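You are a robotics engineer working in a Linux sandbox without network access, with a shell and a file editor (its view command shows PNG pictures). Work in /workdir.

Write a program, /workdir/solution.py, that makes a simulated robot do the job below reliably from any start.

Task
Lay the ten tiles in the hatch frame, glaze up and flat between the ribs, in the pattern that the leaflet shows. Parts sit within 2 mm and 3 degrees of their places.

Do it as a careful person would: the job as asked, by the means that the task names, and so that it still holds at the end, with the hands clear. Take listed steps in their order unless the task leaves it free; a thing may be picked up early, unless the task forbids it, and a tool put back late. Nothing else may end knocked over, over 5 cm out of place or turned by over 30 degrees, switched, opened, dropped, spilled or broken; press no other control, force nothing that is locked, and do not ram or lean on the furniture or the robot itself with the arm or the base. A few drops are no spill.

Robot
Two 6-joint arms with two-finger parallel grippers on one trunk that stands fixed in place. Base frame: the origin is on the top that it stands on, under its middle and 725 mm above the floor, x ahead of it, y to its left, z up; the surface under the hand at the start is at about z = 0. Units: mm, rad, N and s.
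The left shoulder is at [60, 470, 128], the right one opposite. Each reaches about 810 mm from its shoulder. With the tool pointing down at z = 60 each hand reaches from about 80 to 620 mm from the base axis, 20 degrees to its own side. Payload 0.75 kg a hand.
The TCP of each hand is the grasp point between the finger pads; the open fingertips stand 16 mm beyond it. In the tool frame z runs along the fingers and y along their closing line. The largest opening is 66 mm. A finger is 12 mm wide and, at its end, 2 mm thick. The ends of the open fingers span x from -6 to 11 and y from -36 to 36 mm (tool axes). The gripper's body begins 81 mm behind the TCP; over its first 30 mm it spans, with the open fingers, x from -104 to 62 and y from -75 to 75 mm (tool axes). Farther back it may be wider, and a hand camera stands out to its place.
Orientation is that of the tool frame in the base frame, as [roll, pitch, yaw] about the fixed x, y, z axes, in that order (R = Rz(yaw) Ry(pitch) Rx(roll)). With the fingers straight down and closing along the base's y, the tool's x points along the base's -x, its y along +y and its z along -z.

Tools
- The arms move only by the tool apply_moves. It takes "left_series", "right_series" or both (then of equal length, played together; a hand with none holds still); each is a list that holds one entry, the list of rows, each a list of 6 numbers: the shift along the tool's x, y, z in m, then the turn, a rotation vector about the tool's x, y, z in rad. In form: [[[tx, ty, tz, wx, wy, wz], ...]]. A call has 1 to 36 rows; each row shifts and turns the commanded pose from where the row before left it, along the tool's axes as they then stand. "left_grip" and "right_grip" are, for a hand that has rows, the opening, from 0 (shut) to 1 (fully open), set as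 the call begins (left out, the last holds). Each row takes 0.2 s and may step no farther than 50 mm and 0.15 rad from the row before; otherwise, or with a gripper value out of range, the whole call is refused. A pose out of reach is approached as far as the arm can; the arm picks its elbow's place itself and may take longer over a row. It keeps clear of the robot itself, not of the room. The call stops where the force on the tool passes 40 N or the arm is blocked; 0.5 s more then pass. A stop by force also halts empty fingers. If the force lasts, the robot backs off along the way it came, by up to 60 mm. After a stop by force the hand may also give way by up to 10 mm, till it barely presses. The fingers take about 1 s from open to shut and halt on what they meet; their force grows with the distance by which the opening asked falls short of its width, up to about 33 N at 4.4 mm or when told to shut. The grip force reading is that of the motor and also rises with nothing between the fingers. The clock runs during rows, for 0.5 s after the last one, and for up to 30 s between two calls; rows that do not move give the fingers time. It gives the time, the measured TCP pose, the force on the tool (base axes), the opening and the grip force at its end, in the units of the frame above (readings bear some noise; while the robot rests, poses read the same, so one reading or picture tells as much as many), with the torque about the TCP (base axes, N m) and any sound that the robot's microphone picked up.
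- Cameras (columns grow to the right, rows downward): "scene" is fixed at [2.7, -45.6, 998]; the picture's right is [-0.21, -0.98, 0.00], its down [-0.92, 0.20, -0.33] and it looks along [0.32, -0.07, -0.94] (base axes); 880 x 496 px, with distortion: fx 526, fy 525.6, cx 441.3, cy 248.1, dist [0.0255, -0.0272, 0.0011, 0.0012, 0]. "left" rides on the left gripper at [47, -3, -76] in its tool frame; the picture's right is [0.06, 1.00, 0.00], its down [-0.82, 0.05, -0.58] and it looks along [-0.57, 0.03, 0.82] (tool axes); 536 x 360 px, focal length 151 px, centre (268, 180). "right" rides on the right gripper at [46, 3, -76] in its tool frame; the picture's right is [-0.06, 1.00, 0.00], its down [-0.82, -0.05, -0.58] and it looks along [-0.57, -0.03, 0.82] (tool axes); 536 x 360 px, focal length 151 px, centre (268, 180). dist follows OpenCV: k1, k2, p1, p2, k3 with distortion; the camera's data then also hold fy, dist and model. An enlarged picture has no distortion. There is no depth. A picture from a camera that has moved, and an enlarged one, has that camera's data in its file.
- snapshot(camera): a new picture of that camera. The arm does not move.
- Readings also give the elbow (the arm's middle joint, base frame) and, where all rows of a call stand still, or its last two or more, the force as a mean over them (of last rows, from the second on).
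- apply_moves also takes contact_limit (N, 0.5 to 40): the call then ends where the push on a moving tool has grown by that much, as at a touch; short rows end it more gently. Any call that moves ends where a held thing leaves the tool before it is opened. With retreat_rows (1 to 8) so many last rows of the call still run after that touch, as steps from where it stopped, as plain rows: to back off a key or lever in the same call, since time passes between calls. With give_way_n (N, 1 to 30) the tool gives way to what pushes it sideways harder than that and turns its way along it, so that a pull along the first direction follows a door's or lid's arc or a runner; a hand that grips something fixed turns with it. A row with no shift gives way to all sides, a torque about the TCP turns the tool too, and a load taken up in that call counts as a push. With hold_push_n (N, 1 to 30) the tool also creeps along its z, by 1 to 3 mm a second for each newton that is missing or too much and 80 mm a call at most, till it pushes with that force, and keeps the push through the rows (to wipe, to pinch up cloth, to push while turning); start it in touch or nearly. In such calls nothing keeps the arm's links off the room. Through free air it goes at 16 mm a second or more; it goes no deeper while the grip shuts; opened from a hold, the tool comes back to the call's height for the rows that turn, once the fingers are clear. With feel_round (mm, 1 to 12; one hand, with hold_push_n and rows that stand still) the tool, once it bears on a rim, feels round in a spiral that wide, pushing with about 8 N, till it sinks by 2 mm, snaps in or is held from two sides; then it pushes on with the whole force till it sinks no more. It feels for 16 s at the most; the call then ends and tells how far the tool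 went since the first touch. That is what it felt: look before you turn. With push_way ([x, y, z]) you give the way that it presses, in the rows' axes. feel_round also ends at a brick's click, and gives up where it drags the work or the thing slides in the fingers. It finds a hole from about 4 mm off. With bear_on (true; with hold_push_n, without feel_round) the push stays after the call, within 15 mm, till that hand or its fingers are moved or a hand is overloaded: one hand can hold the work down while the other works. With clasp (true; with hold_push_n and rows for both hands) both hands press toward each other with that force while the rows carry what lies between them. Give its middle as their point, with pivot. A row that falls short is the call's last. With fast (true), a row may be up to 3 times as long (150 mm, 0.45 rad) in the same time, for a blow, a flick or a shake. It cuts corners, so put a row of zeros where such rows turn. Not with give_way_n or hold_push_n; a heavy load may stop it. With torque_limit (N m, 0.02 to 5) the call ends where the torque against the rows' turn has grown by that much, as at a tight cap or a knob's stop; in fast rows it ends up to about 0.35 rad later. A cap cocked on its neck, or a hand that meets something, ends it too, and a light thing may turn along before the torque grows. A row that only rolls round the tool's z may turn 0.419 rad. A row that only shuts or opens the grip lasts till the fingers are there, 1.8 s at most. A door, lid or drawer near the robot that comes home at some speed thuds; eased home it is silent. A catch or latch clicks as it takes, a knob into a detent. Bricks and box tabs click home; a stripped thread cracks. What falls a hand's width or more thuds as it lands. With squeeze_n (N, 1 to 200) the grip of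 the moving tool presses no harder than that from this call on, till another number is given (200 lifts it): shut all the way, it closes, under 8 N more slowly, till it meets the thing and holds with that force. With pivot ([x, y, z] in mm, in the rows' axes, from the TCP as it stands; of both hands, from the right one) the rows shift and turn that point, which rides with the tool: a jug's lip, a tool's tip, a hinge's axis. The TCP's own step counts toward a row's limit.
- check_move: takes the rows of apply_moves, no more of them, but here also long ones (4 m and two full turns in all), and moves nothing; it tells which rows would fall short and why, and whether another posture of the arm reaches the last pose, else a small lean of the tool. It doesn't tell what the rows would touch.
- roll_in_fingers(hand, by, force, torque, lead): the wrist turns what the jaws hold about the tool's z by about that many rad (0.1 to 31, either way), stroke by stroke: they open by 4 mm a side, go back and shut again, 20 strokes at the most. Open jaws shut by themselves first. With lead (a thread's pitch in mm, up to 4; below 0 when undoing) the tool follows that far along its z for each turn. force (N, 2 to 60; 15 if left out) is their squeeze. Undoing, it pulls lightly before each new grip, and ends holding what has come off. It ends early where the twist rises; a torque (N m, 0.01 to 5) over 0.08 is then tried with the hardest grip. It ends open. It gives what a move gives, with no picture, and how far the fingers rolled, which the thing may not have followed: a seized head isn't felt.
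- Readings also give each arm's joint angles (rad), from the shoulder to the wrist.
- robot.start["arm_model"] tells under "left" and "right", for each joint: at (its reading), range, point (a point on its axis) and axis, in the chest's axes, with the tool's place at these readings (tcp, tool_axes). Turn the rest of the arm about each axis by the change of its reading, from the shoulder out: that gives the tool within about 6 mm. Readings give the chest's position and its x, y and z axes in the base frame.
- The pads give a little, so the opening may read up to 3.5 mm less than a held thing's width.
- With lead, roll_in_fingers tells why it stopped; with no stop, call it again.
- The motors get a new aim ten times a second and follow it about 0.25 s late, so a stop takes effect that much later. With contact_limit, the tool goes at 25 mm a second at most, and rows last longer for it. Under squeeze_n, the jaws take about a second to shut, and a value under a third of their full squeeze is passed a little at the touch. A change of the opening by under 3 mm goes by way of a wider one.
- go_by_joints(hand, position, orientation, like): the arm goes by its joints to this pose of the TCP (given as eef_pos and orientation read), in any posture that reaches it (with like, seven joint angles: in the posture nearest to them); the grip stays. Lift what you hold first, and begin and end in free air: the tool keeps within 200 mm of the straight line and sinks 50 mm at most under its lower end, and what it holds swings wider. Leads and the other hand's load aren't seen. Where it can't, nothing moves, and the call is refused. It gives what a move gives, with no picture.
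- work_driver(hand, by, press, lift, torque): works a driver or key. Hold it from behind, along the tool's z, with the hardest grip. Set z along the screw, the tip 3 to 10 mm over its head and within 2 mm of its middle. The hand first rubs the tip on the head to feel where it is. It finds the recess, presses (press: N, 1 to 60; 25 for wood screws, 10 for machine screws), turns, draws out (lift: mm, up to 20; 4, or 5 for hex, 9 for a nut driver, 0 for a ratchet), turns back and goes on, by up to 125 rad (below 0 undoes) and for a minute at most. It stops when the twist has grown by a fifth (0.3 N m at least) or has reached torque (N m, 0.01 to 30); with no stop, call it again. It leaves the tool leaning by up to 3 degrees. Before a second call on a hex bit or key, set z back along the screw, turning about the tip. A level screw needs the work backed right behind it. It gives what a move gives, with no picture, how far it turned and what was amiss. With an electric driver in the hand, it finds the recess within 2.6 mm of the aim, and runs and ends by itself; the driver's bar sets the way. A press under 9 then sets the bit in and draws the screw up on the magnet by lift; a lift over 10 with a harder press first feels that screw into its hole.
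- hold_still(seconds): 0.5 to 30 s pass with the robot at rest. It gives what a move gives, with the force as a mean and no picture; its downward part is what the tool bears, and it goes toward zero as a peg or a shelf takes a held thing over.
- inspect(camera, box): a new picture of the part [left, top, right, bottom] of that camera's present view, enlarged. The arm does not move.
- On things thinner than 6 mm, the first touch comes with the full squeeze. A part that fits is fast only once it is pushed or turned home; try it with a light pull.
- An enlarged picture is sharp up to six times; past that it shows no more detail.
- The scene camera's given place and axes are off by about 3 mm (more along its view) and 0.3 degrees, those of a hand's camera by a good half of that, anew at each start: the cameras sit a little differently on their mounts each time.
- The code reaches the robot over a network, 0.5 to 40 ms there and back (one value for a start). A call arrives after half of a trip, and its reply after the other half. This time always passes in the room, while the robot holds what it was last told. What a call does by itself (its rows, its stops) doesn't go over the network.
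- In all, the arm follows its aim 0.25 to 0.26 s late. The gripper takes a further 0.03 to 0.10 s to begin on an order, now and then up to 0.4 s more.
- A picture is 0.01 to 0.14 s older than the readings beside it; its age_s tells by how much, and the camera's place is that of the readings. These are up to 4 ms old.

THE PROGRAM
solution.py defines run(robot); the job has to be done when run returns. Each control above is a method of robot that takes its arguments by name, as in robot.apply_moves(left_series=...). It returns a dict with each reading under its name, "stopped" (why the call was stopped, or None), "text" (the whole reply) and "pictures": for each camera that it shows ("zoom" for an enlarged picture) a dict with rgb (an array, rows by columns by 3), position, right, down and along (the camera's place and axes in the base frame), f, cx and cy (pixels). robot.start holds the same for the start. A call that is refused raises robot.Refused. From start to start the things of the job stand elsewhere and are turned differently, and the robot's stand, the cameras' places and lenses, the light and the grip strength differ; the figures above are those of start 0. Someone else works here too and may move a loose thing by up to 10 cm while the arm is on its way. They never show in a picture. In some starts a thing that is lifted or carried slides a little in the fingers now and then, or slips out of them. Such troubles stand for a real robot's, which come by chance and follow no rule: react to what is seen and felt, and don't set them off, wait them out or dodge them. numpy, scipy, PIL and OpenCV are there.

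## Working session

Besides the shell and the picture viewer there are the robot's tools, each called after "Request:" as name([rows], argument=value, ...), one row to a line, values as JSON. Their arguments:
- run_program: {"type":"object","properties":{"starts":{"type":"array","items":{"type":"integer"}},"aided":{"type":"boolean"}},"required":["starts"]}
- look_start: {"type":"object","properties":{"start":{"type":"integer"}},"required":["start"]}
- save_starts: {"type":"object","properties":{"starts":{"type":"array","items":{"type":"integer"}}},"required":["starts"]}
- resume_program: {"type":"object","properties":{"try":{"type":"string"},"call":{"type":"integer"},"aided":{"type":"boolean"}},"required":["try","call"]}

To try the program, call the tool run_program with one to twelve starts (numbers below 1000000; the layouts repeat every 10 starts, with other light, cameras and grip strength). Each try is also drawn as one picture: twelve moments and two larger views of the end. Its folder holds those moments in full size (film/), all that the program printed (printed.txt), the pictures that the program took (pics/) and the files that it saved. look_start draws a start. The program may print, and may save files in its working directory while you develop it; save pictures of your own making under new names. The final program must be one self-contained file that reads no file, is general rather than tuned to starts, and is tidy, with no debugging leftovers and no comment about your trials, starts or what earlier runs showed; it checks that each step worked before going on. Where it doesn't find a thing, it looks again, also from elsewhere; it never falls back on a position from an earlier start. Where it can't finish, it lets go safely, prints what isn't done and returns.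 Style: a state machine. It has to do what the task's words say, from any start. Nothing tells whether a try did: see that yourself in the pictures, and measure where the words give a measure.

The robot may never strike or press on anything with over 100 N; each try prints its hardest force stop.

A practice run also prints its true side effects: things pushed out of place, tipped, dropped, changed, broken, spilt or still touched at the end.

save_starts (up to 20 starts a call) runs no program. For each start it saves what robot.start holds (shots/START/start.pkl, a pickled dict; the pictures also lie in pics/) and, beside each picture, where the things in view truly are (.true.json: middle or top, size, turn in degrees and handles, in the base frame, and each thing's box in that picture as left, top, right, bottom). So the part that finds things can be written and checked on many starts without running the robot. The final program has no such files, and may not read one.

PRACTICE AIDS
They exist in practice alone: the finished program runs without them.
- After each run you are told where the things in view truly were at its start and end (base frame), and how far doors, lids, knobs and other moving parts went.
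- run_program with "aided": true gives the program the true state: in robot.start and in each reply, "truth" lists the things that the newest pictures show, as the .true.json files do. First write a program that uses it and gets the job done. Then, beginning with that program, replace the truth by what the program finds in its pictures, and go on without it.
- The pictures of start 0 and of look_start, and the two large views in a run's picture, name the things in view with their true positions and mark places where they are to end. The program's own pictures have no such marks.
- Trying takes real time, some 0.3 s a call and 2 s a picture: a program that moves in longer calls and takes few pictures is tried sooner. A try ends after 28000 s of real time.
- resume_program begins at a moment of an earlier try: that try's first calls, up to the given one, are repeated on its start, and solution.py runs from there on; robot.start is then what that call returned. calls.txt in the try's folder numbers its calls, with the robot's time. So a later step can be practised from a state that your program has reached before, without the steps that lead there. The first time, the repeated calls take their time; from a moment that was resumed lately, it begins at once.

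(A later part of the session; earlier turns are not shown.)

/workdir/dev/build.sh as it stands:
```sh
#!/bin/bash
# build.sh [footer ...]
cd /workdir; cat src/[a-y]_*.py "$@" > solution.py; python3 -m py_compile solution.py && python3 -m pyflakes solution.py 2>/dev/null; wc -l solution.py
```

```bash
cd /workdir; head -c 29000 src/f_job.py
```

```text
# ---------------------------------------------------------------- the state machine

ATTEMPTS = 16  # picks and searches for one slot
SETBACKS = 3  # failed tries to lower a held tile, before it is set down and picked anew
RUBS = 6  # on a tile that doesn't lie flat
HALTS = 40
TRACKED = spread_of(0.7, 0.5, 0.003, 0.004)  # doubt in a pose that was measured a moment ago
KNOWN = spread_of(4, 0.1, 0.001, 0.02)  # in the frame's pose, on coming back to it
LANDED = spread_of(2, 2, 0.1, 0.04)  # in the pose of a tile that was let go over its slot
SEATED = spread_of(0.35, 0.05, 0.001, 0.008)  # in that of a tile between its ribs
# Doubt in the pose of a held tile, in the hand's axes: as it was gripped, and after it has slid.
GRIPPED = np.diag([0.5, 0.3, 0.4, 0.006, 0.012, 0.008]) ** 2
SLID = np.diag([3, 0.4, 3, 0.01, 0.1, 0.01]) ** 2


def offset(colour, place, goal):
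    """How far a tile's corners are from where they should be: sideways, lowest and highest."""
    points = corners(np.array(SIZES[colour]) / 2)
    shifts = carry(inverse(goal) @ place, points) - points
    return np.abs(shifts[:, :2]).max(), shifts[:, 2].min(), shifts[:, 2].max()


def between_fingers(picture, colour):
    """The picture for a tile between the fingers: its edge shows against them, unless it is black."""
    picture = copy(picture)
    picture.hidden = picture.hidden & (colour == "black")
    return picture


def without_tile(picture, colour, T, margin):
    picture = copy(picture)
    picture.hidden = picture.hidden | cover(picture, [(colour, T)], margin)
    return picture


def vantage(arm, point, height, swings=(0.5, -0.5, 1.0, -1.0)):
    """A pose from which the hand's camera looks down at a point."""
    yaw = np.arctan2(*(point[:2, 3] - arm.shoulder[:2, 3])[::-1])
    views = [arm.within_reach(flat(*point[:2, 3], yaw + swing, height) @ pose((-35, 0, 0))) for swing in swings]
    return min(views, key=lambda view: strain(arm, view))


def slant_views(arm, place):
    """A cost and two poses from which the camera looks across a tile from opposite corners."""
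    pairs = []
    for yaw in np.arange(0.5, 4) * QUARTER + yaw_of(place):
        wanted = [flat(*place[:2, 3], yaw, TRAVEL) @ pose((-28, side, 0)) for side in (-55, 55)]
        views = [arm.within_reach(view) for view in wanted]
        cost = sum(strain(arm, view) + apart(view, wish) / 2 for view, wish in zip(views, wanted))
        pairs.append((cost + abs(wrapped(yaw - yaw_of(arm.hand()))), views))
    return min(pairs, key=lambda pair: pair[0])


class Job:
    """Each state is a method that does one step, checks it and returns the next state."""

    def __init__(self, robot):
        self.robot, self.world = robot, World()
        self.arms = [Arm(robot, "left"), Arm(robot, "right")]
        self.arm, self.parked, self.calibrated = self.arms[0], set(), set()
        self.attempts, self.rubs = dict.fromkeys(SLOTS, 0), dict.fromkeys(SLOTS, 0)
        self.halts, self.setbacks, self.reviewed = 0, 0, False
        self.unchecked = set()  # filled slots that are to be looked at
        self.seated = set()  # those whose tiles were seen to lie flat
        self.missed = set()  # those at which the frame was not found on coming back
        self.slot = self.tile = self.tile_spread = self.grip = self.direct = None
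        self.goal = self.landed = None  # in the frame: where the tile should lie, and where it does
        self.held = self.gripped = None  # the held tile's pose in the hand's axes: now, and at first
        self.standing = None  # of a tile on end: the foot of its glaze, with x toward its back, and its height

    def run(self):
        state = self.survey
        while state is not None:
            try:
                state = state()
            except Exception as reason:  # a halt, a refused call or a failed computation
                print(f"{state.__name__} was interrupted: {reason}")
                self.halts += 1
                state = self.recover if self.halts < HALTS else self.finish if self.halts < HALTS + 3 else None
        missing = [f"{slot.colour} at ({slot.x}, {slot.y})" for slot in SLOTS if slot not in self.seated]
        print("Not done: no tile was seen seated for " + ", ".join(missing) if missing else "All ten tiles are laid.")

    # ---- arms

    def other(self):
        return self.arms[1 - self.arms.index(self.arm)]

    def park(self, arm):
        if arm not in self.parked:
            height = 220 if self.held is None or arm is not self.arm else TRAVEL
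            arm.travel(flat(300, 1.1 * arm.shoulder[1, 3], np.pi, height))
            self.parked.add(arm)

    def take_turn(self, arm):
        self.arm = arm
        self.park(self.other())
        self.parked.discard(arm)

    def is_holding(self):
        return abs(self.arm.gap - self.grip.width) < 5

    def put_down(self, place):
        """Lowers the tile till the table holds it up, and lets go."""
        arm = self.arm
        arm.go(raised(place, 8) @ inverse(self.held), 70)
        for height in (-3, -6, -9, -12):
            target = raised(place, height) @ inverse(self.held)
            arm.go(target, 20, touching=True)
            if arm.error(target)[2] < -3.5:
                break
        self.held = None
        arm.grip(self.grip.width + 14)
        arm.rise(max(TRAVEL, arm.hand()[2, 3] + 25))

    def poking(self, point):
        """A handy pose in which the shut fingertips touch a point from above."""
        arm, yaw = self.arm, yaw_of(self.arm.hand())
        hands = [arm.leaning(flat(*point[:2], yaw + k * QUARTER / 2, point[2])) for k in range(-3, 4)]
        return min(hands, key=lambda hand: strain(arm, raised(hand, 10)) + abs(wrapped(yaw_of(hand) - yaw)))

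    # ---- looking

    def scene_plan(self):
        picture = Picture(self.robot.snapshot(camera="scene")["pictures"]["scene"])
        return Plan(picture, picture.place)

    def plan_round(self, picture, place):
        x, y, z = place[:3, 3]
        return Plan(picture, self.arm.camera(), (x - 200, x + 200, y - 200, y + 200), 1.5, z + THICK)

    def search(self, found):
        """Looks over the table with the hands' cameras, till found(plan) is true."""
        for x, y in ((380, 450), (400, 170), (220, 130), (220, -130), (400, -170), (380, -450)):
            self.take_turn(self.arms[y < 0] if self.held is None else self.arm)
            self.arm.travel(vantage(self.arm, flat(x, y, 0), 170 if self.held is None else 70))
            self.arm.find_fingers()
            if found(Plan(self.arm.look(None), self.arm.camera())):
                return

    def sight_frame(self, picture, doubt=KNOWN):
        """Measures the frame where it is known within `doubt`, and learns the arm's errors from it.
        Gives the fit, or None."""
        arm, world = self.arm, self.world
        start, laid = inverse(arm.camera()) @ world.frame, world.laid_tiles()
        spread = arm.calibration.doubt(arm.q, world.frame) + doubt
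        fit = fit_frame(picture, start, spread, laid)
        for seed in range(3):
            if sound(fit, 0.85, 40):
                break
            swept = sweep_frame(picture, start, spread, seed)
            fit = max(fit, fit_frame(picture, swept, spread_of(4, 3, 0.02, 0.02), laid), key=merit)
        if not sound(fit, 0.66, 30):
            return None
        arm.calibration.learn(arm.q, arm.mount @ fit.pose, level(world.frame), fit.spread + doubt)
        world.frame = arm.camera() @ fit.pose
        return fit

    def track_frame(self, picture, way):
        """Measures the frame again after the hand has gone a short way. Gives the fit, or None."""
        arm, world = self.arm, self.world
        start, spread = inverse(arm.camera()) @ world.frame, TRACKED * (1 + way / 60) ** 2
        fit = fit_frame(picture, start, spread, world.laid_tiles(), (9, 4, 3))
        if not sound(fit, 0.6, 18):
            return self.sight_frame(picture)
        world.frame = arm.camera() @ fit.pose
        return fit

    def track_held(self, picture):
        """Measures how the tile sits in the fingers, and hides it from the rest of the picture.
        False if it isn't seen there, or has slid and is too narrow to be measured anew.
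        A gleam can feign either, so after a setback it takes clearer signs."""
        arm, colour = self.arm, self.tile.colour
        if not self.is_holding():
            return False
        start, axes = inverse(arm.mount) @ self.gripped, adjoint(pose(rotation=self.gripped[:3, :3]))
        tight, loose, narrow = axes @ GRIPPED @ axes.T, axes @ SLID @ axes.T, SIZES[colour][1] < 30
        firm = fit_tile(between_fingers(picture, colour), colour, start, tight, (5, 3))
        slid = fit_tile(between_fingers(picture, colour), colour, start, loose, (16, 4, 3))
        has_slid = (merit(slid) - merit(firm) > (6 + 5 * self.setbacks if narrow else -1)
                    and surprise(slid.pose, start, tight + slid.spread) > 14)
        fit = slid if has_slid else firm
        if not sound(fit, 0.35 - 0.1 * self.setbacks, 4):
            return False
        self.held = arm.mount @ fit.pose
        picture.hidden |= cover(picture, [(colour, fit.pose)], 1.0)
        return not (has_slid and narrow)

    def find_tile(self, picture, plan, colour):
        """The fit of the wanted tile in a picture, given the face that is up, and whether it lies on the table."""
        arm, world, expected, options = self.arm, self.world, self.tile.place, []
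        guesses = sorted(plan.guesses(colour, world.others(self.tile)), key=lambda guess: apart(guess, expected))
        for place in guesses[:2] + [expected]:
            place = max(alike(colour, place), key=lambda option: option[:3, 0] @ expected[:3, 0])
            doubt = arm.calibration.doubt(arm.q, place) + spread_of(4, 0.1, 0.001, 0.08)
            ray = arm.camera()[:3, 3] - carry(place, (0, 0, THICK))
            crowded = world.room(footprint(colour, level(place)), self.tile).min() < 6
            for height in (0, 5, 12, 19) if crowded or world.doubts(self.tile) else (0,):
                start = pose(ray * (height - place[2, 3]) / ray[2]) @ level(place, place[2, 3])
                spread = doubt + spread_of(2, 4, 0.15, 0) * (height > 0)
                fit = fit_tile(picture, colour, inverse(arm.camera()) @ start, spread, (16, 6, 3))
                seen = arm.camera() @ fit.pose
                shows = plan.share(colour, seen) > (0.25 if colour in GLAZES else 0.6)
                if not sound(fit, 0.58, 12) or not shows or world.is_laid(Tile(colour, seen)):
                    continue
                on_table = height == 0 and world.room(level(seen)[:3, 3], self.tile) > 5
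                if on_table and sound(fit, 0.9, 20):
                    return fit, True
                options.append((fit.agree / fit.seen + 0.002 * fit.agree + 0.12 * on_table, fit, on_table))
        return max(options, key=lambda option: option[0])[1:] if options else (None, False)

    def find_standing(self, picture, again):
        """Whether the wanted tile stands on a long side; only `again` where it was pushed before."""
        glaze, (x, y) = glaze_name(self.tile.colour), self.tile.place[:2, 3]
        floor, height = FLOOR * self.world.is_astray(self.tile), SIZES[glaze][1]
        plan = Plan(picture, self.arm.camera(), (x - 90, x + 90, y - 90, y + 90), 0.6, floor + height)
        for place, stripe in plan.standing(glaze):
            if stripe > 0.6 and (again or self.standing is None or apart(self.standing[0], place) > 12):
                self.standing = place @ pose((-0.7 * THICK, 0, floor)), height
                return True
        return False

    def track_tile(self):
        arm, (colour, place) = self.arm, self.tile
        fit = fit_tile(between_fingers(arm.look(), colour), colour, inverse(arm.camera()) @ place,
                       self.tile_spread + spread_of(1.5, 0.5, 0.004, 0.015))
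        if sound(fit, 0.45, 7):
            self.update_tile(arm.camera() @ fit.pose, fit.spread)
        return sound(fit, 0.45, 7)

    def look_at_slot(self):
        frame = self.world.frame
        return self.arm.look_toward(frame[:3, 3], carry(frame @ self.goal, box_points(self.slot.colour)))

    def measure_laid(self):
        """Looks at the slot's tile from two sides. Gives its pose in the frame, that pose's
        covariance, and in how many of the pictures it was seen."""
        arm, world, colour = self.arm, self.world, self.slot.colour
        place, spread, sights = self.goal, LANDED, 0
        for view in slant_views(arm, world.frame @ self.goal)[1]:
            way = apart(view, arm.hand())
            arm.go(view, 120, OPEN)
            picture = self.look_at_slot()
            rest = without_tile(picture, colour, inverse(arm.camera()) @ world.frame @ place, 2.5)
            frame = self.track_frame(rest, way)
            if frame is None:
                continue
            both = spread + 4 * adjoint(place) @ frame.spread @ adjoint(place).T + spread_of(0.15, 0.15, 0.002, 0.002)
            fit = fit_tile(picture, colour, frame.pose @ place, both)
            if sound(fit, 0.56, 10):
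                gain = spread @ np.linalg.inv(both)
                place = place @ twist(gain @ twist_of(inverse(frame.pose @ place) @ fit.pose))
                spread, sights = spread - gain @ (both - fit.spread) @ gain.T, sights + 1
        return place, spread, sights

    # ---- keeping account

    def update_tile(self, place, spread=None, colour=None):
        self.world.forget(self.tile)
        self.tile, self.tile_spread = Tile(colour or self.tile.colour, place), spread
        self.world.loose.append(self.tile)

    def count_as_laid(self):
        self.world.forget(self.tile)
        self.world.laid[self.slot] = self.goal
        self.unchecked.add(self.slot)

    def can_be_rubbed_in(self):
        """Whether the tile lies so near its slot that a rub is better than a new grip."""
        world, (colour, place) = self.world, self.tile
        if colour != self.slot.colour:
            return False
        self.landed = inverse(world.frame) @ place
        self.goal = min(alike(colour, slot_pose(self.slot)), key=lambda goal: offset(colour, self.landed, goal)[0])
        failures = sum(apart(hand, place) < 25 for _, hand in world.failed_grips)
        return offset(colour, self.landed, self.goal)[0] < (12 if self.rubs[self.slot] <= failures else 3.5)

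    # ---- states

    def survey(self):
        """Both hands stand back for the scene camera; what it misses, the hands look for."""
        world = self.world
        for arm in sorted(self.arms, key=lambda arm: apart(arm.hand(), arm.shoulder)):
            arm.find_fingers()
            self.park(arm)
        plans, before = [self.scene_plan()], world.frame
        world.frame, world.loose = plans[0].frame(), []
        world.notice(plans[0], 1.0, trusted=True)

        def found(plan):
            plans.append(plan)
            world.frame = plan.frame() if world.frame is None else world.frame
            world.notice(plan, 1.7, trusted=False)
            return world.complete()

        if not world.complete():
            self.search(found)
        world.frame = before if world.frame is None else world.frame
        if world.frame is None:
            return self.finish
        for colour, plan in product(GLAZES, plans):
            if sum(tile.colour.startswith(colour) for tile in world.loose) < world.lacking(colour):
                world.loose += world.guess(plan, colour)[:1]
        return self.calibrate

    def calibrate(self):
        """Each hand takes a close look at the frame once, which shows how its readings are off."""
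        for arm in sorted(self.arms, key=lambda arm: -apart(arm.shoulder, self.world.frame)):
            if arm not in self.calibrated:
                self.take_turn(arm)
                arm.travel(vantage(arm, self.world.frame, 110))
                self.sight_frame(arm.look(), spread_of(6, 0.1, 0.001, 0.025))
                self.calibrated.add(arm)
        return self.choose

    def choose(self):
        """Takes the next slot in the leaflet's order, and picks arm, tile and grip for it."""
        if self.unchecked:
            return self.revisit
        waiting = [slot for slot in SLOTS if slot not in self.world.laid and self.attempts[slot] < ATTEMPTS]
        if not waiting:
            return self.review
        self.slot = waiting[0]
        self.attempts[self.slot] += 1
        best = self.world.best_pick(self.arms, self.slot)
        if best is None:
            self.attempts[self.slot] += 3
            return self.survey
        arm, self.tile, self.grip, self.direct = best
        self.take_turn(arm)
        return self.approach

    def approach(self):
        """Hovers by the tile and finds it with the hand's camera."""
        arm, world, (colour, expected) = self.arm, self.world, self.tile
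        hand, behind = expected @ self.grip.hand, pose((-8 if SIZES[colour][0] > OPEN else -22, 0, 0))
        arm.travel(raised(hand, 35) if self.grip.turning else level(hand, TRAVEL + expected[2, 3]) @ behind, OPEN)
        arm.find_fingers()
        picture = arm.look()
        plan = self.plan_round(picture, expected)
        glaze, upset = glaze_name(colour), colour not in GLAZES or world.may_be_upset(self.tile)
        for colour in (glaze + " back", glaze) if upset else (glaze,):
            fit, on_table = self.find_tile(picture, plan, colour)
            if fit is not None:
                break
        if upset and (fit is None or not sound(fit, 0.8, 20)) and self.find_standing(picture, fit is None):
            return self.topple
        if fit is None:
            world.misleading.append(self.tile)
            world.failed_grips.append((arm, hand))
            return self.seek_tile
        seen = arm.camera() @ fit.pose
        moved = (colour != self.tile.colour or apart(seen, expected) > 30
                 or abs(wrapped(yaw_of(seen) - yaw_of(expected))) > 0.25)
        if on_table:
            doubt = spread_of(60, 0.1, 0.001, 0.5) if moved else spread_of(9, 0.1, 0.001, 0.05)
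            arm.calibration.learn(arm.q, arm.mount @ fit.pose, level(seen if moved else expected), fit.spread + doubt)
        on_frame = not on_table and self.sight_frame(without_tile(picture, colour, fit.pose, 2.5))
        self.update_tile(arm.camera() @ fit.pose, fit.spread, colour)
        if on_frame and self.can_be_rubbed_in():
            self.count_as_laid()
            return self.rub_in
        moved |= abs(self.tile.place[2, 3] - expected[2, 3]) > 6
        return self.choose if moved or np.isinf(world.pick_cost(arm, self.tile, self.grip)) else self.grasp

    def seek_tile(self):
        """The tile was moved or has fallen: looks round from higher up."""
        arm, world, (colour, place) = self.arm, self.world, self.tile
        world.forget(self.tile)
        for swings in ((0.5, -0.5), (2.1, -2.1)):
            arm.travel(vantage(arm, place, 150, swings), OPEN)
            found = world.guess(self.plan_round(arm.look(None), level(place, 4)), colour)
            if found:
                world.loose.append(found[0])
                return self.choose
        return self.survey

    def grasp(self):
        """Lowers the open fingers round the tile, shuts them and lifts it."""
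        arm, grip, world = self.arm, self.grip, self.world
        opening = grip.width + 2 * np.clip(world.finger_room(self.tile, grip) - 4, 2.5, 7.5)
        slack = min(1.5, (opening - grip.width) / 5)

        def target(height):
            return arm.leaning(raised(self.tile.place @ grip.hand, height))

        def lower(height, leeway):
            arm.go(target(height), 70 if height else 30, opening)
            for _ in range(4):
                if not self.track_tile():
                    return False
                if arm.is_at(target(height), slack, leeway, 0.025, 0.02):
                    return True
                if not arm.settle(target(height), 0.8 * slack, 0.8 * leeway, 0.02, 0.015, tries=4) and not height:
                    break
            return arm.is_at(target(height), 2 * slack, 2 * leeway, 0.05, 0.05)

        world.failed_grips.append((arm, target(0)))
        if lower(14, 2.5) and lower(0, 0.7):
            arm.grip(0)
            if self.is_holding():
                world.failed_grips.pop()
                held = inverse(arm.hand()) @ self.tile.place
                squared = turn(np.cross(held[:3, :3] @ grip.hand[:3, 1], (0, 1, 0))) @ held[:3, :3]
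                self.held = self.gripped = pose(held[:3, 3] * (1, 0, 1), squared)
                self.setbacks = 0
                world.forget(self.tile)
                arm.rise(TRAVEL + self.tile.place[2, 3] / 2)
                return self.turn_over if grip.turning else self.carry_over if self.direct else self.set_down
            world.fallen.append(self.tile)
            arm.grip(opening)
        arm.rise(TRAVEL)
        return self.choose

    def turn_over(self):
        """Stands a tile that lay on its face on end, by swinging the hand from one lean to the other."""
        stood, *self.standing = upended(Tile(self.tile.colour, level(self.tile.place)), self.grip)
        self.arm.go(raised(stood, 30) @ inverse(self.held), 60)
        if not self.is_holding():
            return self.recover
        self.put_down(stood)
        return self.topple

    def topple(self):
        """Pushes a standing tile over onto its back. The fingers rise with its edge, or it would only slide."""
        arm, (foot, height) = self.arm, self.standing
        hand = self.poking(carry(foot, (-17, 0, height - (9 if foot[2, 3] > 4 else 14))))
        arm.rise(foot[2, 3] + height + 20)
        arm.go(raised(hand, 32), 80, 0)
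        arm.go(hand, 40)
        arm.settle(hand, 3.0, 1.5, 0.05, 0.2, tries=3)
        arm.go(pose(44 * foot[:3, 0] + 17 * UP) @ hand, 40, touching=True)
        self.update_tile(level(foot @ pose((THICK + height / 2, 0, 0))))
        self.world.fallen.append(self.tile)
        arm.rise(TRAVEL)
        return self.seek_tile

    def set_down(self):
        """Sets the tile on the table where the other arm can take it, or where it can be turned over."""
        arm, world, colour = self.arm, self.world, self.tile.colour
        self.parked.discard(arm)
        grip = Grip(inverse(self.held), self.grip.width)
        takers = (self.other(), arm) if colour in GLAZES else (arm, self.other())
        places = (world.free_place(arm, taker, colour, grip) for taker in takers)
        place = next((place for place in places if place is not None), level(self.tile.place))
        arm.travel(raised(place, 10) @ inverse(self.held))
        self.track_held(arm.look())
        if not self.is_holding():
            return self.recover
        self.put_down(place)
        self.update_tile(place)
        return self.choose

    def carry_over(self):
        """Brings the tile over its slot and finds the frame from there; after a setback, from
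        higher up and nearer the frame's middle."""
        arm, world = self.arm, self.world
        self.parked.discard(arm)
        cost, self.goal = world.best_goal(arm, self.slot, Grip(inverse(self.held), self.grip.width))
        if np.isinf(cost):
            return self.set_down
        aside = pose(self.setbacks * np.r_[-0.3 * self.goal[:2, 3], 12])
        arm.travel(world.frame @ aside @ raised(self.goal, 40) @ inverse(self.held))
        picture = arm.look()
        if not self.track_held(picture):
            return self.recover
        return self.lay if self.sight_frame(picture) else self.seek_frame

    def seek_frame(self):
        """The frame is not seen under the hand: steps aside and looks for it."""
        world = self.world

        def found(plan):
            frame = plan.frame()
            world.frame = world.frame if frame is None else frame
            return frame is not None

        self.park(self.arm)
        if not found(self.scene_plan()):
            self.search(found)
        return self.set_back

    def lay(self):
        """Lowers the tile in two stages, squaring it to the slot in each, and lets go just over the ribs."""
        arm, world, colour = self.arm, self.world, self.tile.colour
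        hand, lowest = self.goal @ inverse(self.held), RIDGE - FLOOR + 0.6
        if world.beside_tiles(world.frame @ hand, self.grip.width):
            lowest = max(lowest, FLOOR + THICK + 1.0 - fingertips(hand, self.grip.width)[:, 2].min())

        def target(height):
            return world.frame @ raised(self.goal, height) @ inverse(self.held)

        for height, sideways, leeway in ((15, 1.4, 2.0), (lowest, 0.6, 1.2)):
            way, free = np.linalg.norm(arm.error(target(height))[:3]), True
            arm.go(target(height), 60 if height > 12 else 25)
            for lenience in np.linspace(1, 2, 7):
                picture = arm.look()
                if not self.track_held(picture):
                    return self.recover
                if not self.track_frame(picture, way):
                    return self.set_back
                off, low, high = offset(colour, inverse(world.frame) @ arm.hand() @ self.held, self.goal)
                between_ribs, above = off < 2.5 and high < 2.4, (low + high) / 2 - height
                if between_ribs or off < lenience * sideways and above < lenience * leeway:
                    break
                if height < 12 and (off > 4 or not free) or lenience == 2:
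                    return self.set_back
                way, free = 0, arm.settle(target(height), 0.65 * sideways, leeway, tries=4)
        self.held, self.rubs[self.slot] = None, 0
        self.count_as_laid()
        arm.grip(self.grip.width + 7)
        return self.check

    def set_back(self):
        """The tile didn't get to its slot: starts over, or sets it down and checks those that are laid."""
        self.setbacks += 1
        self.arm.rise(TRAVEL)
        if self.setbacks < SETBACKS:
            return self.carry_over
        self.attempts[self.slot] += 2
        self.unchecked = set(self.world.laid)
        return self.set_down

    def check(self):
        """Judges whether the tile lies flat between its ribs. One that rides on a rib stands
        2 to 4 mm high there; each rub makes that less likely, so the bounds grow with the rubs.
        A black tile merges with its dark joints and is hard to judge, so it is always rubbed once."""
        world, slot = self.world, self.slot
        self.arm.rise(TRAVEL - 5)
        self.landed, spread, sights = self.measure_laid()
        (off, _, high), trust = offset(slot.colour, self.landed, self.goal), min(self.rubs[slot], 3)
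        highest = 1.0 + 0.5 * trust if slot.colour != "black" else 1.5 + 0.5 * trust if trust else -np.inf
        self.seated.discard(slot)
        if sights >= (2 if trust < 2 else 1) and high < highest and off < 1.3 + 0.3 * trust:
            error = twist_of(inverse(self.goal) @ self.landed)
            world.laid[slot] = self.goal @ twist(SEATED @ np.linalg.solve(spread + SEATED, error))
            self.seated.add(slot)
            if world.loose:
                world.notice(self.scene_plan(), 1.0, trusted=True)
        elif self.rubs[slot] < RUBS and sights == 2 and off < 3.5 and high < 7:
            return self.rub_in
        elif self.rubs[slot] < RUBS and self.attempts[slot] < ATTEMPTS:
            world.loose.append(Tile(slot.colour, world.frame @ world.laid.pop(slot)))
            world.fallen.append(world.loose[-1])
        self.unchecked.discard(slot)
        return self.choose

    def rub_in(self):
        """Presses on a tile that rides on a rib and rubs it toward its place, till it drops in."""
        arm, frame = self.arm, self.world.frame
        self.rubs[self.slot] += 1
        top = carry(frame @ self.landed, (0, 0, THICK))
        hand = self.poking(top)
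        arm.go(arm.within_reach(raised(hand, 20)), 120, 0)
        arm.go(raised(hand, 5), 40)
        arm.settle(raised(hand, 5), 2.0, 2.0, 0.05, 0.2, tries=3)
        back = (frame @ self.goal - frame @ self.landed)[:2, 3]
        angles = np.arctan2(back[1], back[0]) + np.arange(17) * np.pi / 4
        sizes = np.linspace(1, 0.3, len(angles)) * min(9, 4.5 + 1.5 * self.rubs[self.slot])
        depth = min(4.5, 3 + top[2] - carry(frame @ self.goal, (0, 0, THICK))[2])
        arm.rub(raised(hand, -depth), [*(back + sizes[:, None] * np.c_[np.cos(angles), np.sin(angles)]), back])
        arm.go(raised(hand, 12), 60, touching=True)
        return self.check

    def revisit(self):
        """Goes back to a laid tile for a check; where the frame isn't seen, it is first looked for."""
        self.slot = min(self.unchecked, key=SLOTS.index)
        self.goal = slot_pose(self.slot)
        place = self.world.frame @ self.goal
        self.take_turn(min(self.arms, key=lambda arm: slant_views(arm, place)[0] + 2 * (arm is not self.arm)))
        self.arm.travel(slant_views(self.arm, pla
```

```bash
cd /workdir; tail -c +29001 src/f_job.py; cat dev/foot.py
```

```text
ce)[1][0], OPEN)
        if self.sight_frame(self.look_at_slot()) or self.slot in self.missed:
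            return self.check
        self.missed.add(self.slot)
        return self.survey

    def recover(self):
        """After a stop or a lost tile: goes on with what the fingers still hold, else looks for it."""
        arm, was_held = self.arm, self.held
        self.parked.clear()
        arm.play([arm.command] * 6)
        if was_held is not None and self.is_holding():
            arm.rise(TRAVEL)
            return self.set_back if self.direct and self.track_held(arm.look()) else self.set_down
        self.held = None
        if was_held is not None:
            self.update_tile(level(arm.hand() @ was_held))
            self.world.fallen.append(self.tile)
        arm.rise(TRAVEL)
        arm.grip(OPEN)
        return self.survey if was_held is None else self.seek_tile

    def review(self):
        """Once at the end: checks every tile again, and gives each empty slot more tries."""
        if self.reviewed:
            return self.finish
        self.reviewed, self.unchecked = True, set(self.world.laid)
        self.attempts = dict.fromkeys(SLOTS, ATTEMPTS // 2)
        self.rubs = {slot: min(rubs + 1, 3) for slot, rubs in self.rubs.items()}
        return self.choose

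    def finish(self):
        """Sets down what is still held, and takes the hands away."""
        if self.held is not None and self.is_holding():
            self.set_down()
        self.held = None
        for arm in self.arms:
            self.park(arm)
        return None


def run(robot):
    Job(robot).run()

# ======== development logging
import pickle,time,traceback
np.set_printoptions(precision=1, suppress=True, linewidth=200)
FITS=[]; DRIVES=[]; NOW={'call':0,'clock':0,'truth':None,'job':None,'state':''}; OUT=open('log.txt','w'); DEG=np.r_[1,1,1,57.3,57.3,57.3]
def say(*a): print('%4d %5.0f'%(NOW['call'],NOW['clock']),*a,file=OUT,flush=True)
class Proxy:
    def __init__(s,r): s.r=r; s.start=r.start; s.Refused=r.Refused
    def __getattr__(s,n):
        f=getattr(s.r,n)
        def g(**k):
            NOW['call']+=1; r=f(**k); NOW['clock']=r.get('clock',NOW['clock'])
            for h in('left','right'): NOW['force_'+h]=r.get(h+'_force',NOW.get('force_'+h))
            if r.get('truth'): NOW['truth']=r['truth']
            for p in r.get('pictures',{}).values(): p['call']=NOW['call']
            if r.get('stopped'): say('  STOPPED',r['stopped'])
            for l in r.get('text','').split('\n'):
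                if 'sound' in l or 'heard' in l or 'short' in l: say('  TEXT',l[:300])
            return r
        return g
_pi=Picture.__init__
def pi(s,d): _pi(s,d); s.call=d.get('call',0)
Picture.__init__=pi
def wrapfit(name):
    f=globals()[name]
    def g(picture,*a):
        r=f(picture,*a); start=a[1] if name=='fit_tile' else a[0] if name=='fit_frame' else inverse(a[0])
        FITS.append(dict(name=name,call=picture.call,state=NOW['state'],hidden=np.packbits(picture.hidden),args=[[tuple(t) for t in x] if isinstance(x,list) else x for x in a],fit=tuple(r),slot=SLOTS.index(NOW['job'].slot) if NOW['job'].slot else -1,mount=NOW['job'].arm.mount,camera=NOW['job'].arm.camera(),truth=NOW['truth'],q=NOW['job'].arm.q,arm=NOW['job'].arm.name))
        say('   ',name[4:],'%d/%d'%(r.agree,r.seen),'moved',twist_of(inverse(start)@r.pose)*DEG); return r
    globals()[name]=g
for n in ('fit_tile','fit_frame','fit_fingers'): wrapfit(n)
_offset=offset
def offset(c,p,g):
    r=_offset(c,p,g)
    if NOW['state']!='check': say('   offset %.2f %.1f %.1f'%r,twist_of(inverse(g)@p)*DEG)
    return r
_surprise=surprise
def surprise(T,E,S):
    r=_surprise(T,E,S)
    if r>10: say('   surprise %.1f'%r,twist_of(inverse(E)@T)*DEG,'sd',np.sqrt(np.diag(S))*DEG)
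    return r
def true_tile(job):
    if not NOW['truth']: return ''
    T=NOW['truth']; T=T['things'] if isinstance(T,dict) else T
    F=[t for t in T if 'frame' in t['name']]; tiles=[t for t in T if 'tile' in t['name']]
    if not F or not tiles: return ''
    F=flat(*F[0]['centre'][:2],np.radians(F[0]['yaw']))@pose((0,-8.5,0))
    if F[:3,0]@job.world.frame[:3,0]<0: F=F@pose((0,8.5,0))@flat(0,0,np.pi)@pose((0,-8.5,0))
    G=F@slot_pose(job.slot); t=min(tiles,key=lambda t:apart(pose(t['centre']),G))
    return 'TRUE %s tilt %s z %s at %s'%(job.slot.colour,t['tilt'],t['foot_top_z'],carry(inverse(G),t['centre'])[:2])
_drive=Arm.drive
def drive(self,q,*a,**k):
    q0=self.q.copy(); tr=self.friction.state.copy(); _drive(self,q,*a,**k); DRIVES.append((NOW['call'],NOW['state'],self.name,q0,q,self.q.copy(),tr))
    A,B,C=(self.chain.forward(x)[0] for x in (q,self.q,q0)); say('      drive',self.name[0],A[:3,3]-C[:3,3],'miss',B[:3,3]-A[:3,3],'at',self.hand()[:3,3],'gap',self.gap)
Arm.drive=drive
_rub=Arm.rub
def rub(self,target,strokes):
    _rub(self,target,strokes); say('      rubbed: hand-target',-self.error(target)[:3],'force',NOW.get('force_'+self.name))
Arm.rub=rub
_settle=Arm.settle
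def settle(self,target,*a,**k):
    e=self.error(target); r=_settle(self,target,*a,**k); say('     settle' if r else '     BLOCKED',e*DEG,'->',self.error(target)*DEG); return r
Arm.settle=settle
_ml=Job.measure_laid
def measure_laid(self):
    r=_ml(self); say('   verdict %d %.1f %.1f %.1f'%(r[2],*_offset(self.slot.colour,r[0],self.goal))); return r
Job.measure_laid=measure_laid
def wrapstate(n):
    f=getattr(Job,n)
    def g(self):
        NOW['job']=self; NOW['state']=n; extra=''
        if n=='approach': extra='%s %s <%s> %s r=%.0f direct=%s width %s grip %s'%(self.slot,self.arm.name,self.tile.colour,self.tile.place[:3,3],apart(self.tile.place,self.arm.shoulder),self.direct,self.grip.width,twist_of(self.grip.hand)*DEG)
        if n in('carry_over','set_down','lay'): extra='hand in tile %s gap %.1f'%(twist_of(inverse(self.held))*DEG,self.arm.gap)
        if n=='topple': extra='foot %s height %s'%(twist_of(self.standing[0])*DEG,self.standing[1])
        if n in('topple','approach','grasp') and NOW['truth']: extra+=' ODD %s'%[(t['name'][:6],t['centre'],t['yaw'],t['tilt']) for t in (NOW['truth']['things'] if isinstance(NOW['truth'],dict) else NOW['truth']) if t['tilt']>3 and 'tile' in t['name']]
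        if n in('calibrate',): extra='loose %d frame %s'%(len(self.world.loose),twist_of(self.world.frame)*DEG)
        say(n.upper(),extra)
        try: r=f(self)
        except Halted: raise
        except Exception: say('EXCEPTION',traceback.format_exc()); print(traceback.format_exc()[-500:]); raise
        if n=='revisit': say('   REVISITED',self.slot.colour,self.slot.x,self.slot.y,self.arm.name)
        if n=='check': say('  ',true_tile(self),'rubs',self.rubs[self.slot],'->',r.__name__,'SEATED' if self.slot in self.seated else 'NO')
        return r
    g.__name__=n; setattr(Job,n,g)
for n in 'seek_tile survey calibrate choose approach grasp set_down carry_over seek_frame lay set_back check revisit recover review finish rub_in turn_over topple'.split():
    if hasattr(Job,n): wrapstate(n)
def run(robot):
    t0=time.time()
    try: Job(Proxy(robot)).run()
    except Exception: say(traceback.format_exc()); print(traceback.format_exc()[-600:])
    finally: pickle.dump((FITS,DRIVES),open('log.pkl','wb')); say('real %.0f cpu %.0f'%(time.time()-t0,time.process_time()))
```

```bash
cd /workdir; dev/build.sh; awk 'length>120{print FILENAME": "FNR}' solution.py; python3 -m pyflakes solution.py; grep -n -i -E "truth|pickle|open\(|debug|trial|start [0-9]|run [0-9]|TODO" solution.py; tail -5 solution.py; sed -n 305,332p src/d_arm.py; cp solution.py dev/sol_020.py; ls runs | tail -5; ls runs/019_start70
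```

```text
1877 solution.py
        return None


def run(robot):
    Job(robot).run()
    def go(self, target, speed=170.0, opening=None, touching=False):
        self.drive(self.aim(target), speed, opening, touching)

    def rub(self, target, strokes):
        """Presses on the way to `target` and swings the wrist, which draws the fingertips about."""
        q = self.aim(target)
        pressing = self.friction.command(q, q - self.q)
        J = self.chain.jacobian(self.calibration.true(q))[1][:2, 3:5]
        swings = [np.r_[0, 0, 0, np.linalg.solve(J, stroke), 0] for stroke in strokes]
        self.play(self.way_to(q, 20) + [self.chain.forward(pressing + swing)[0] for swing in swings])

    def error(self, target):
        hand = self.hand()
        return np.r_[target[:3, 3] - hand[:3, 3], turn_of(target[:3, :3] @ hand[:3, :3].T)]

    def is_at(self, target, shift, height, tilt, yaw):
        return (np.abs(self.error(target)) < [shift, shift, height, tilt, tilt, yaw]).all()

    def settle(self, target, shift, height, tilt=0.015, yaw=0.005, tries=8):
        """Corrects toward the given bounds of `target`; False if something holds the hand up.
        The wrist has the least friction, so the big joints move only where they must."""
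        bounds = np.array([shift, shift, height, tilt, tilt, yaw])
        friction, first = copy(self.friction), self.error(target) / bounds
        for moves in range(tries):
            error = self.error(target) / bounds
            if np.abs(error).max() < 1:
                break
            if moves >= 2 and first[2] < -1 and error[2] < min(-1, 0.75 * first[2]):
019_start77
019_start78
019_start79
019_start80
019_start83
calls.txt
film
film.png
log.pkl
log.txt
pics
printed.txt
solution.py
python3.13: No module named pyflakes
```

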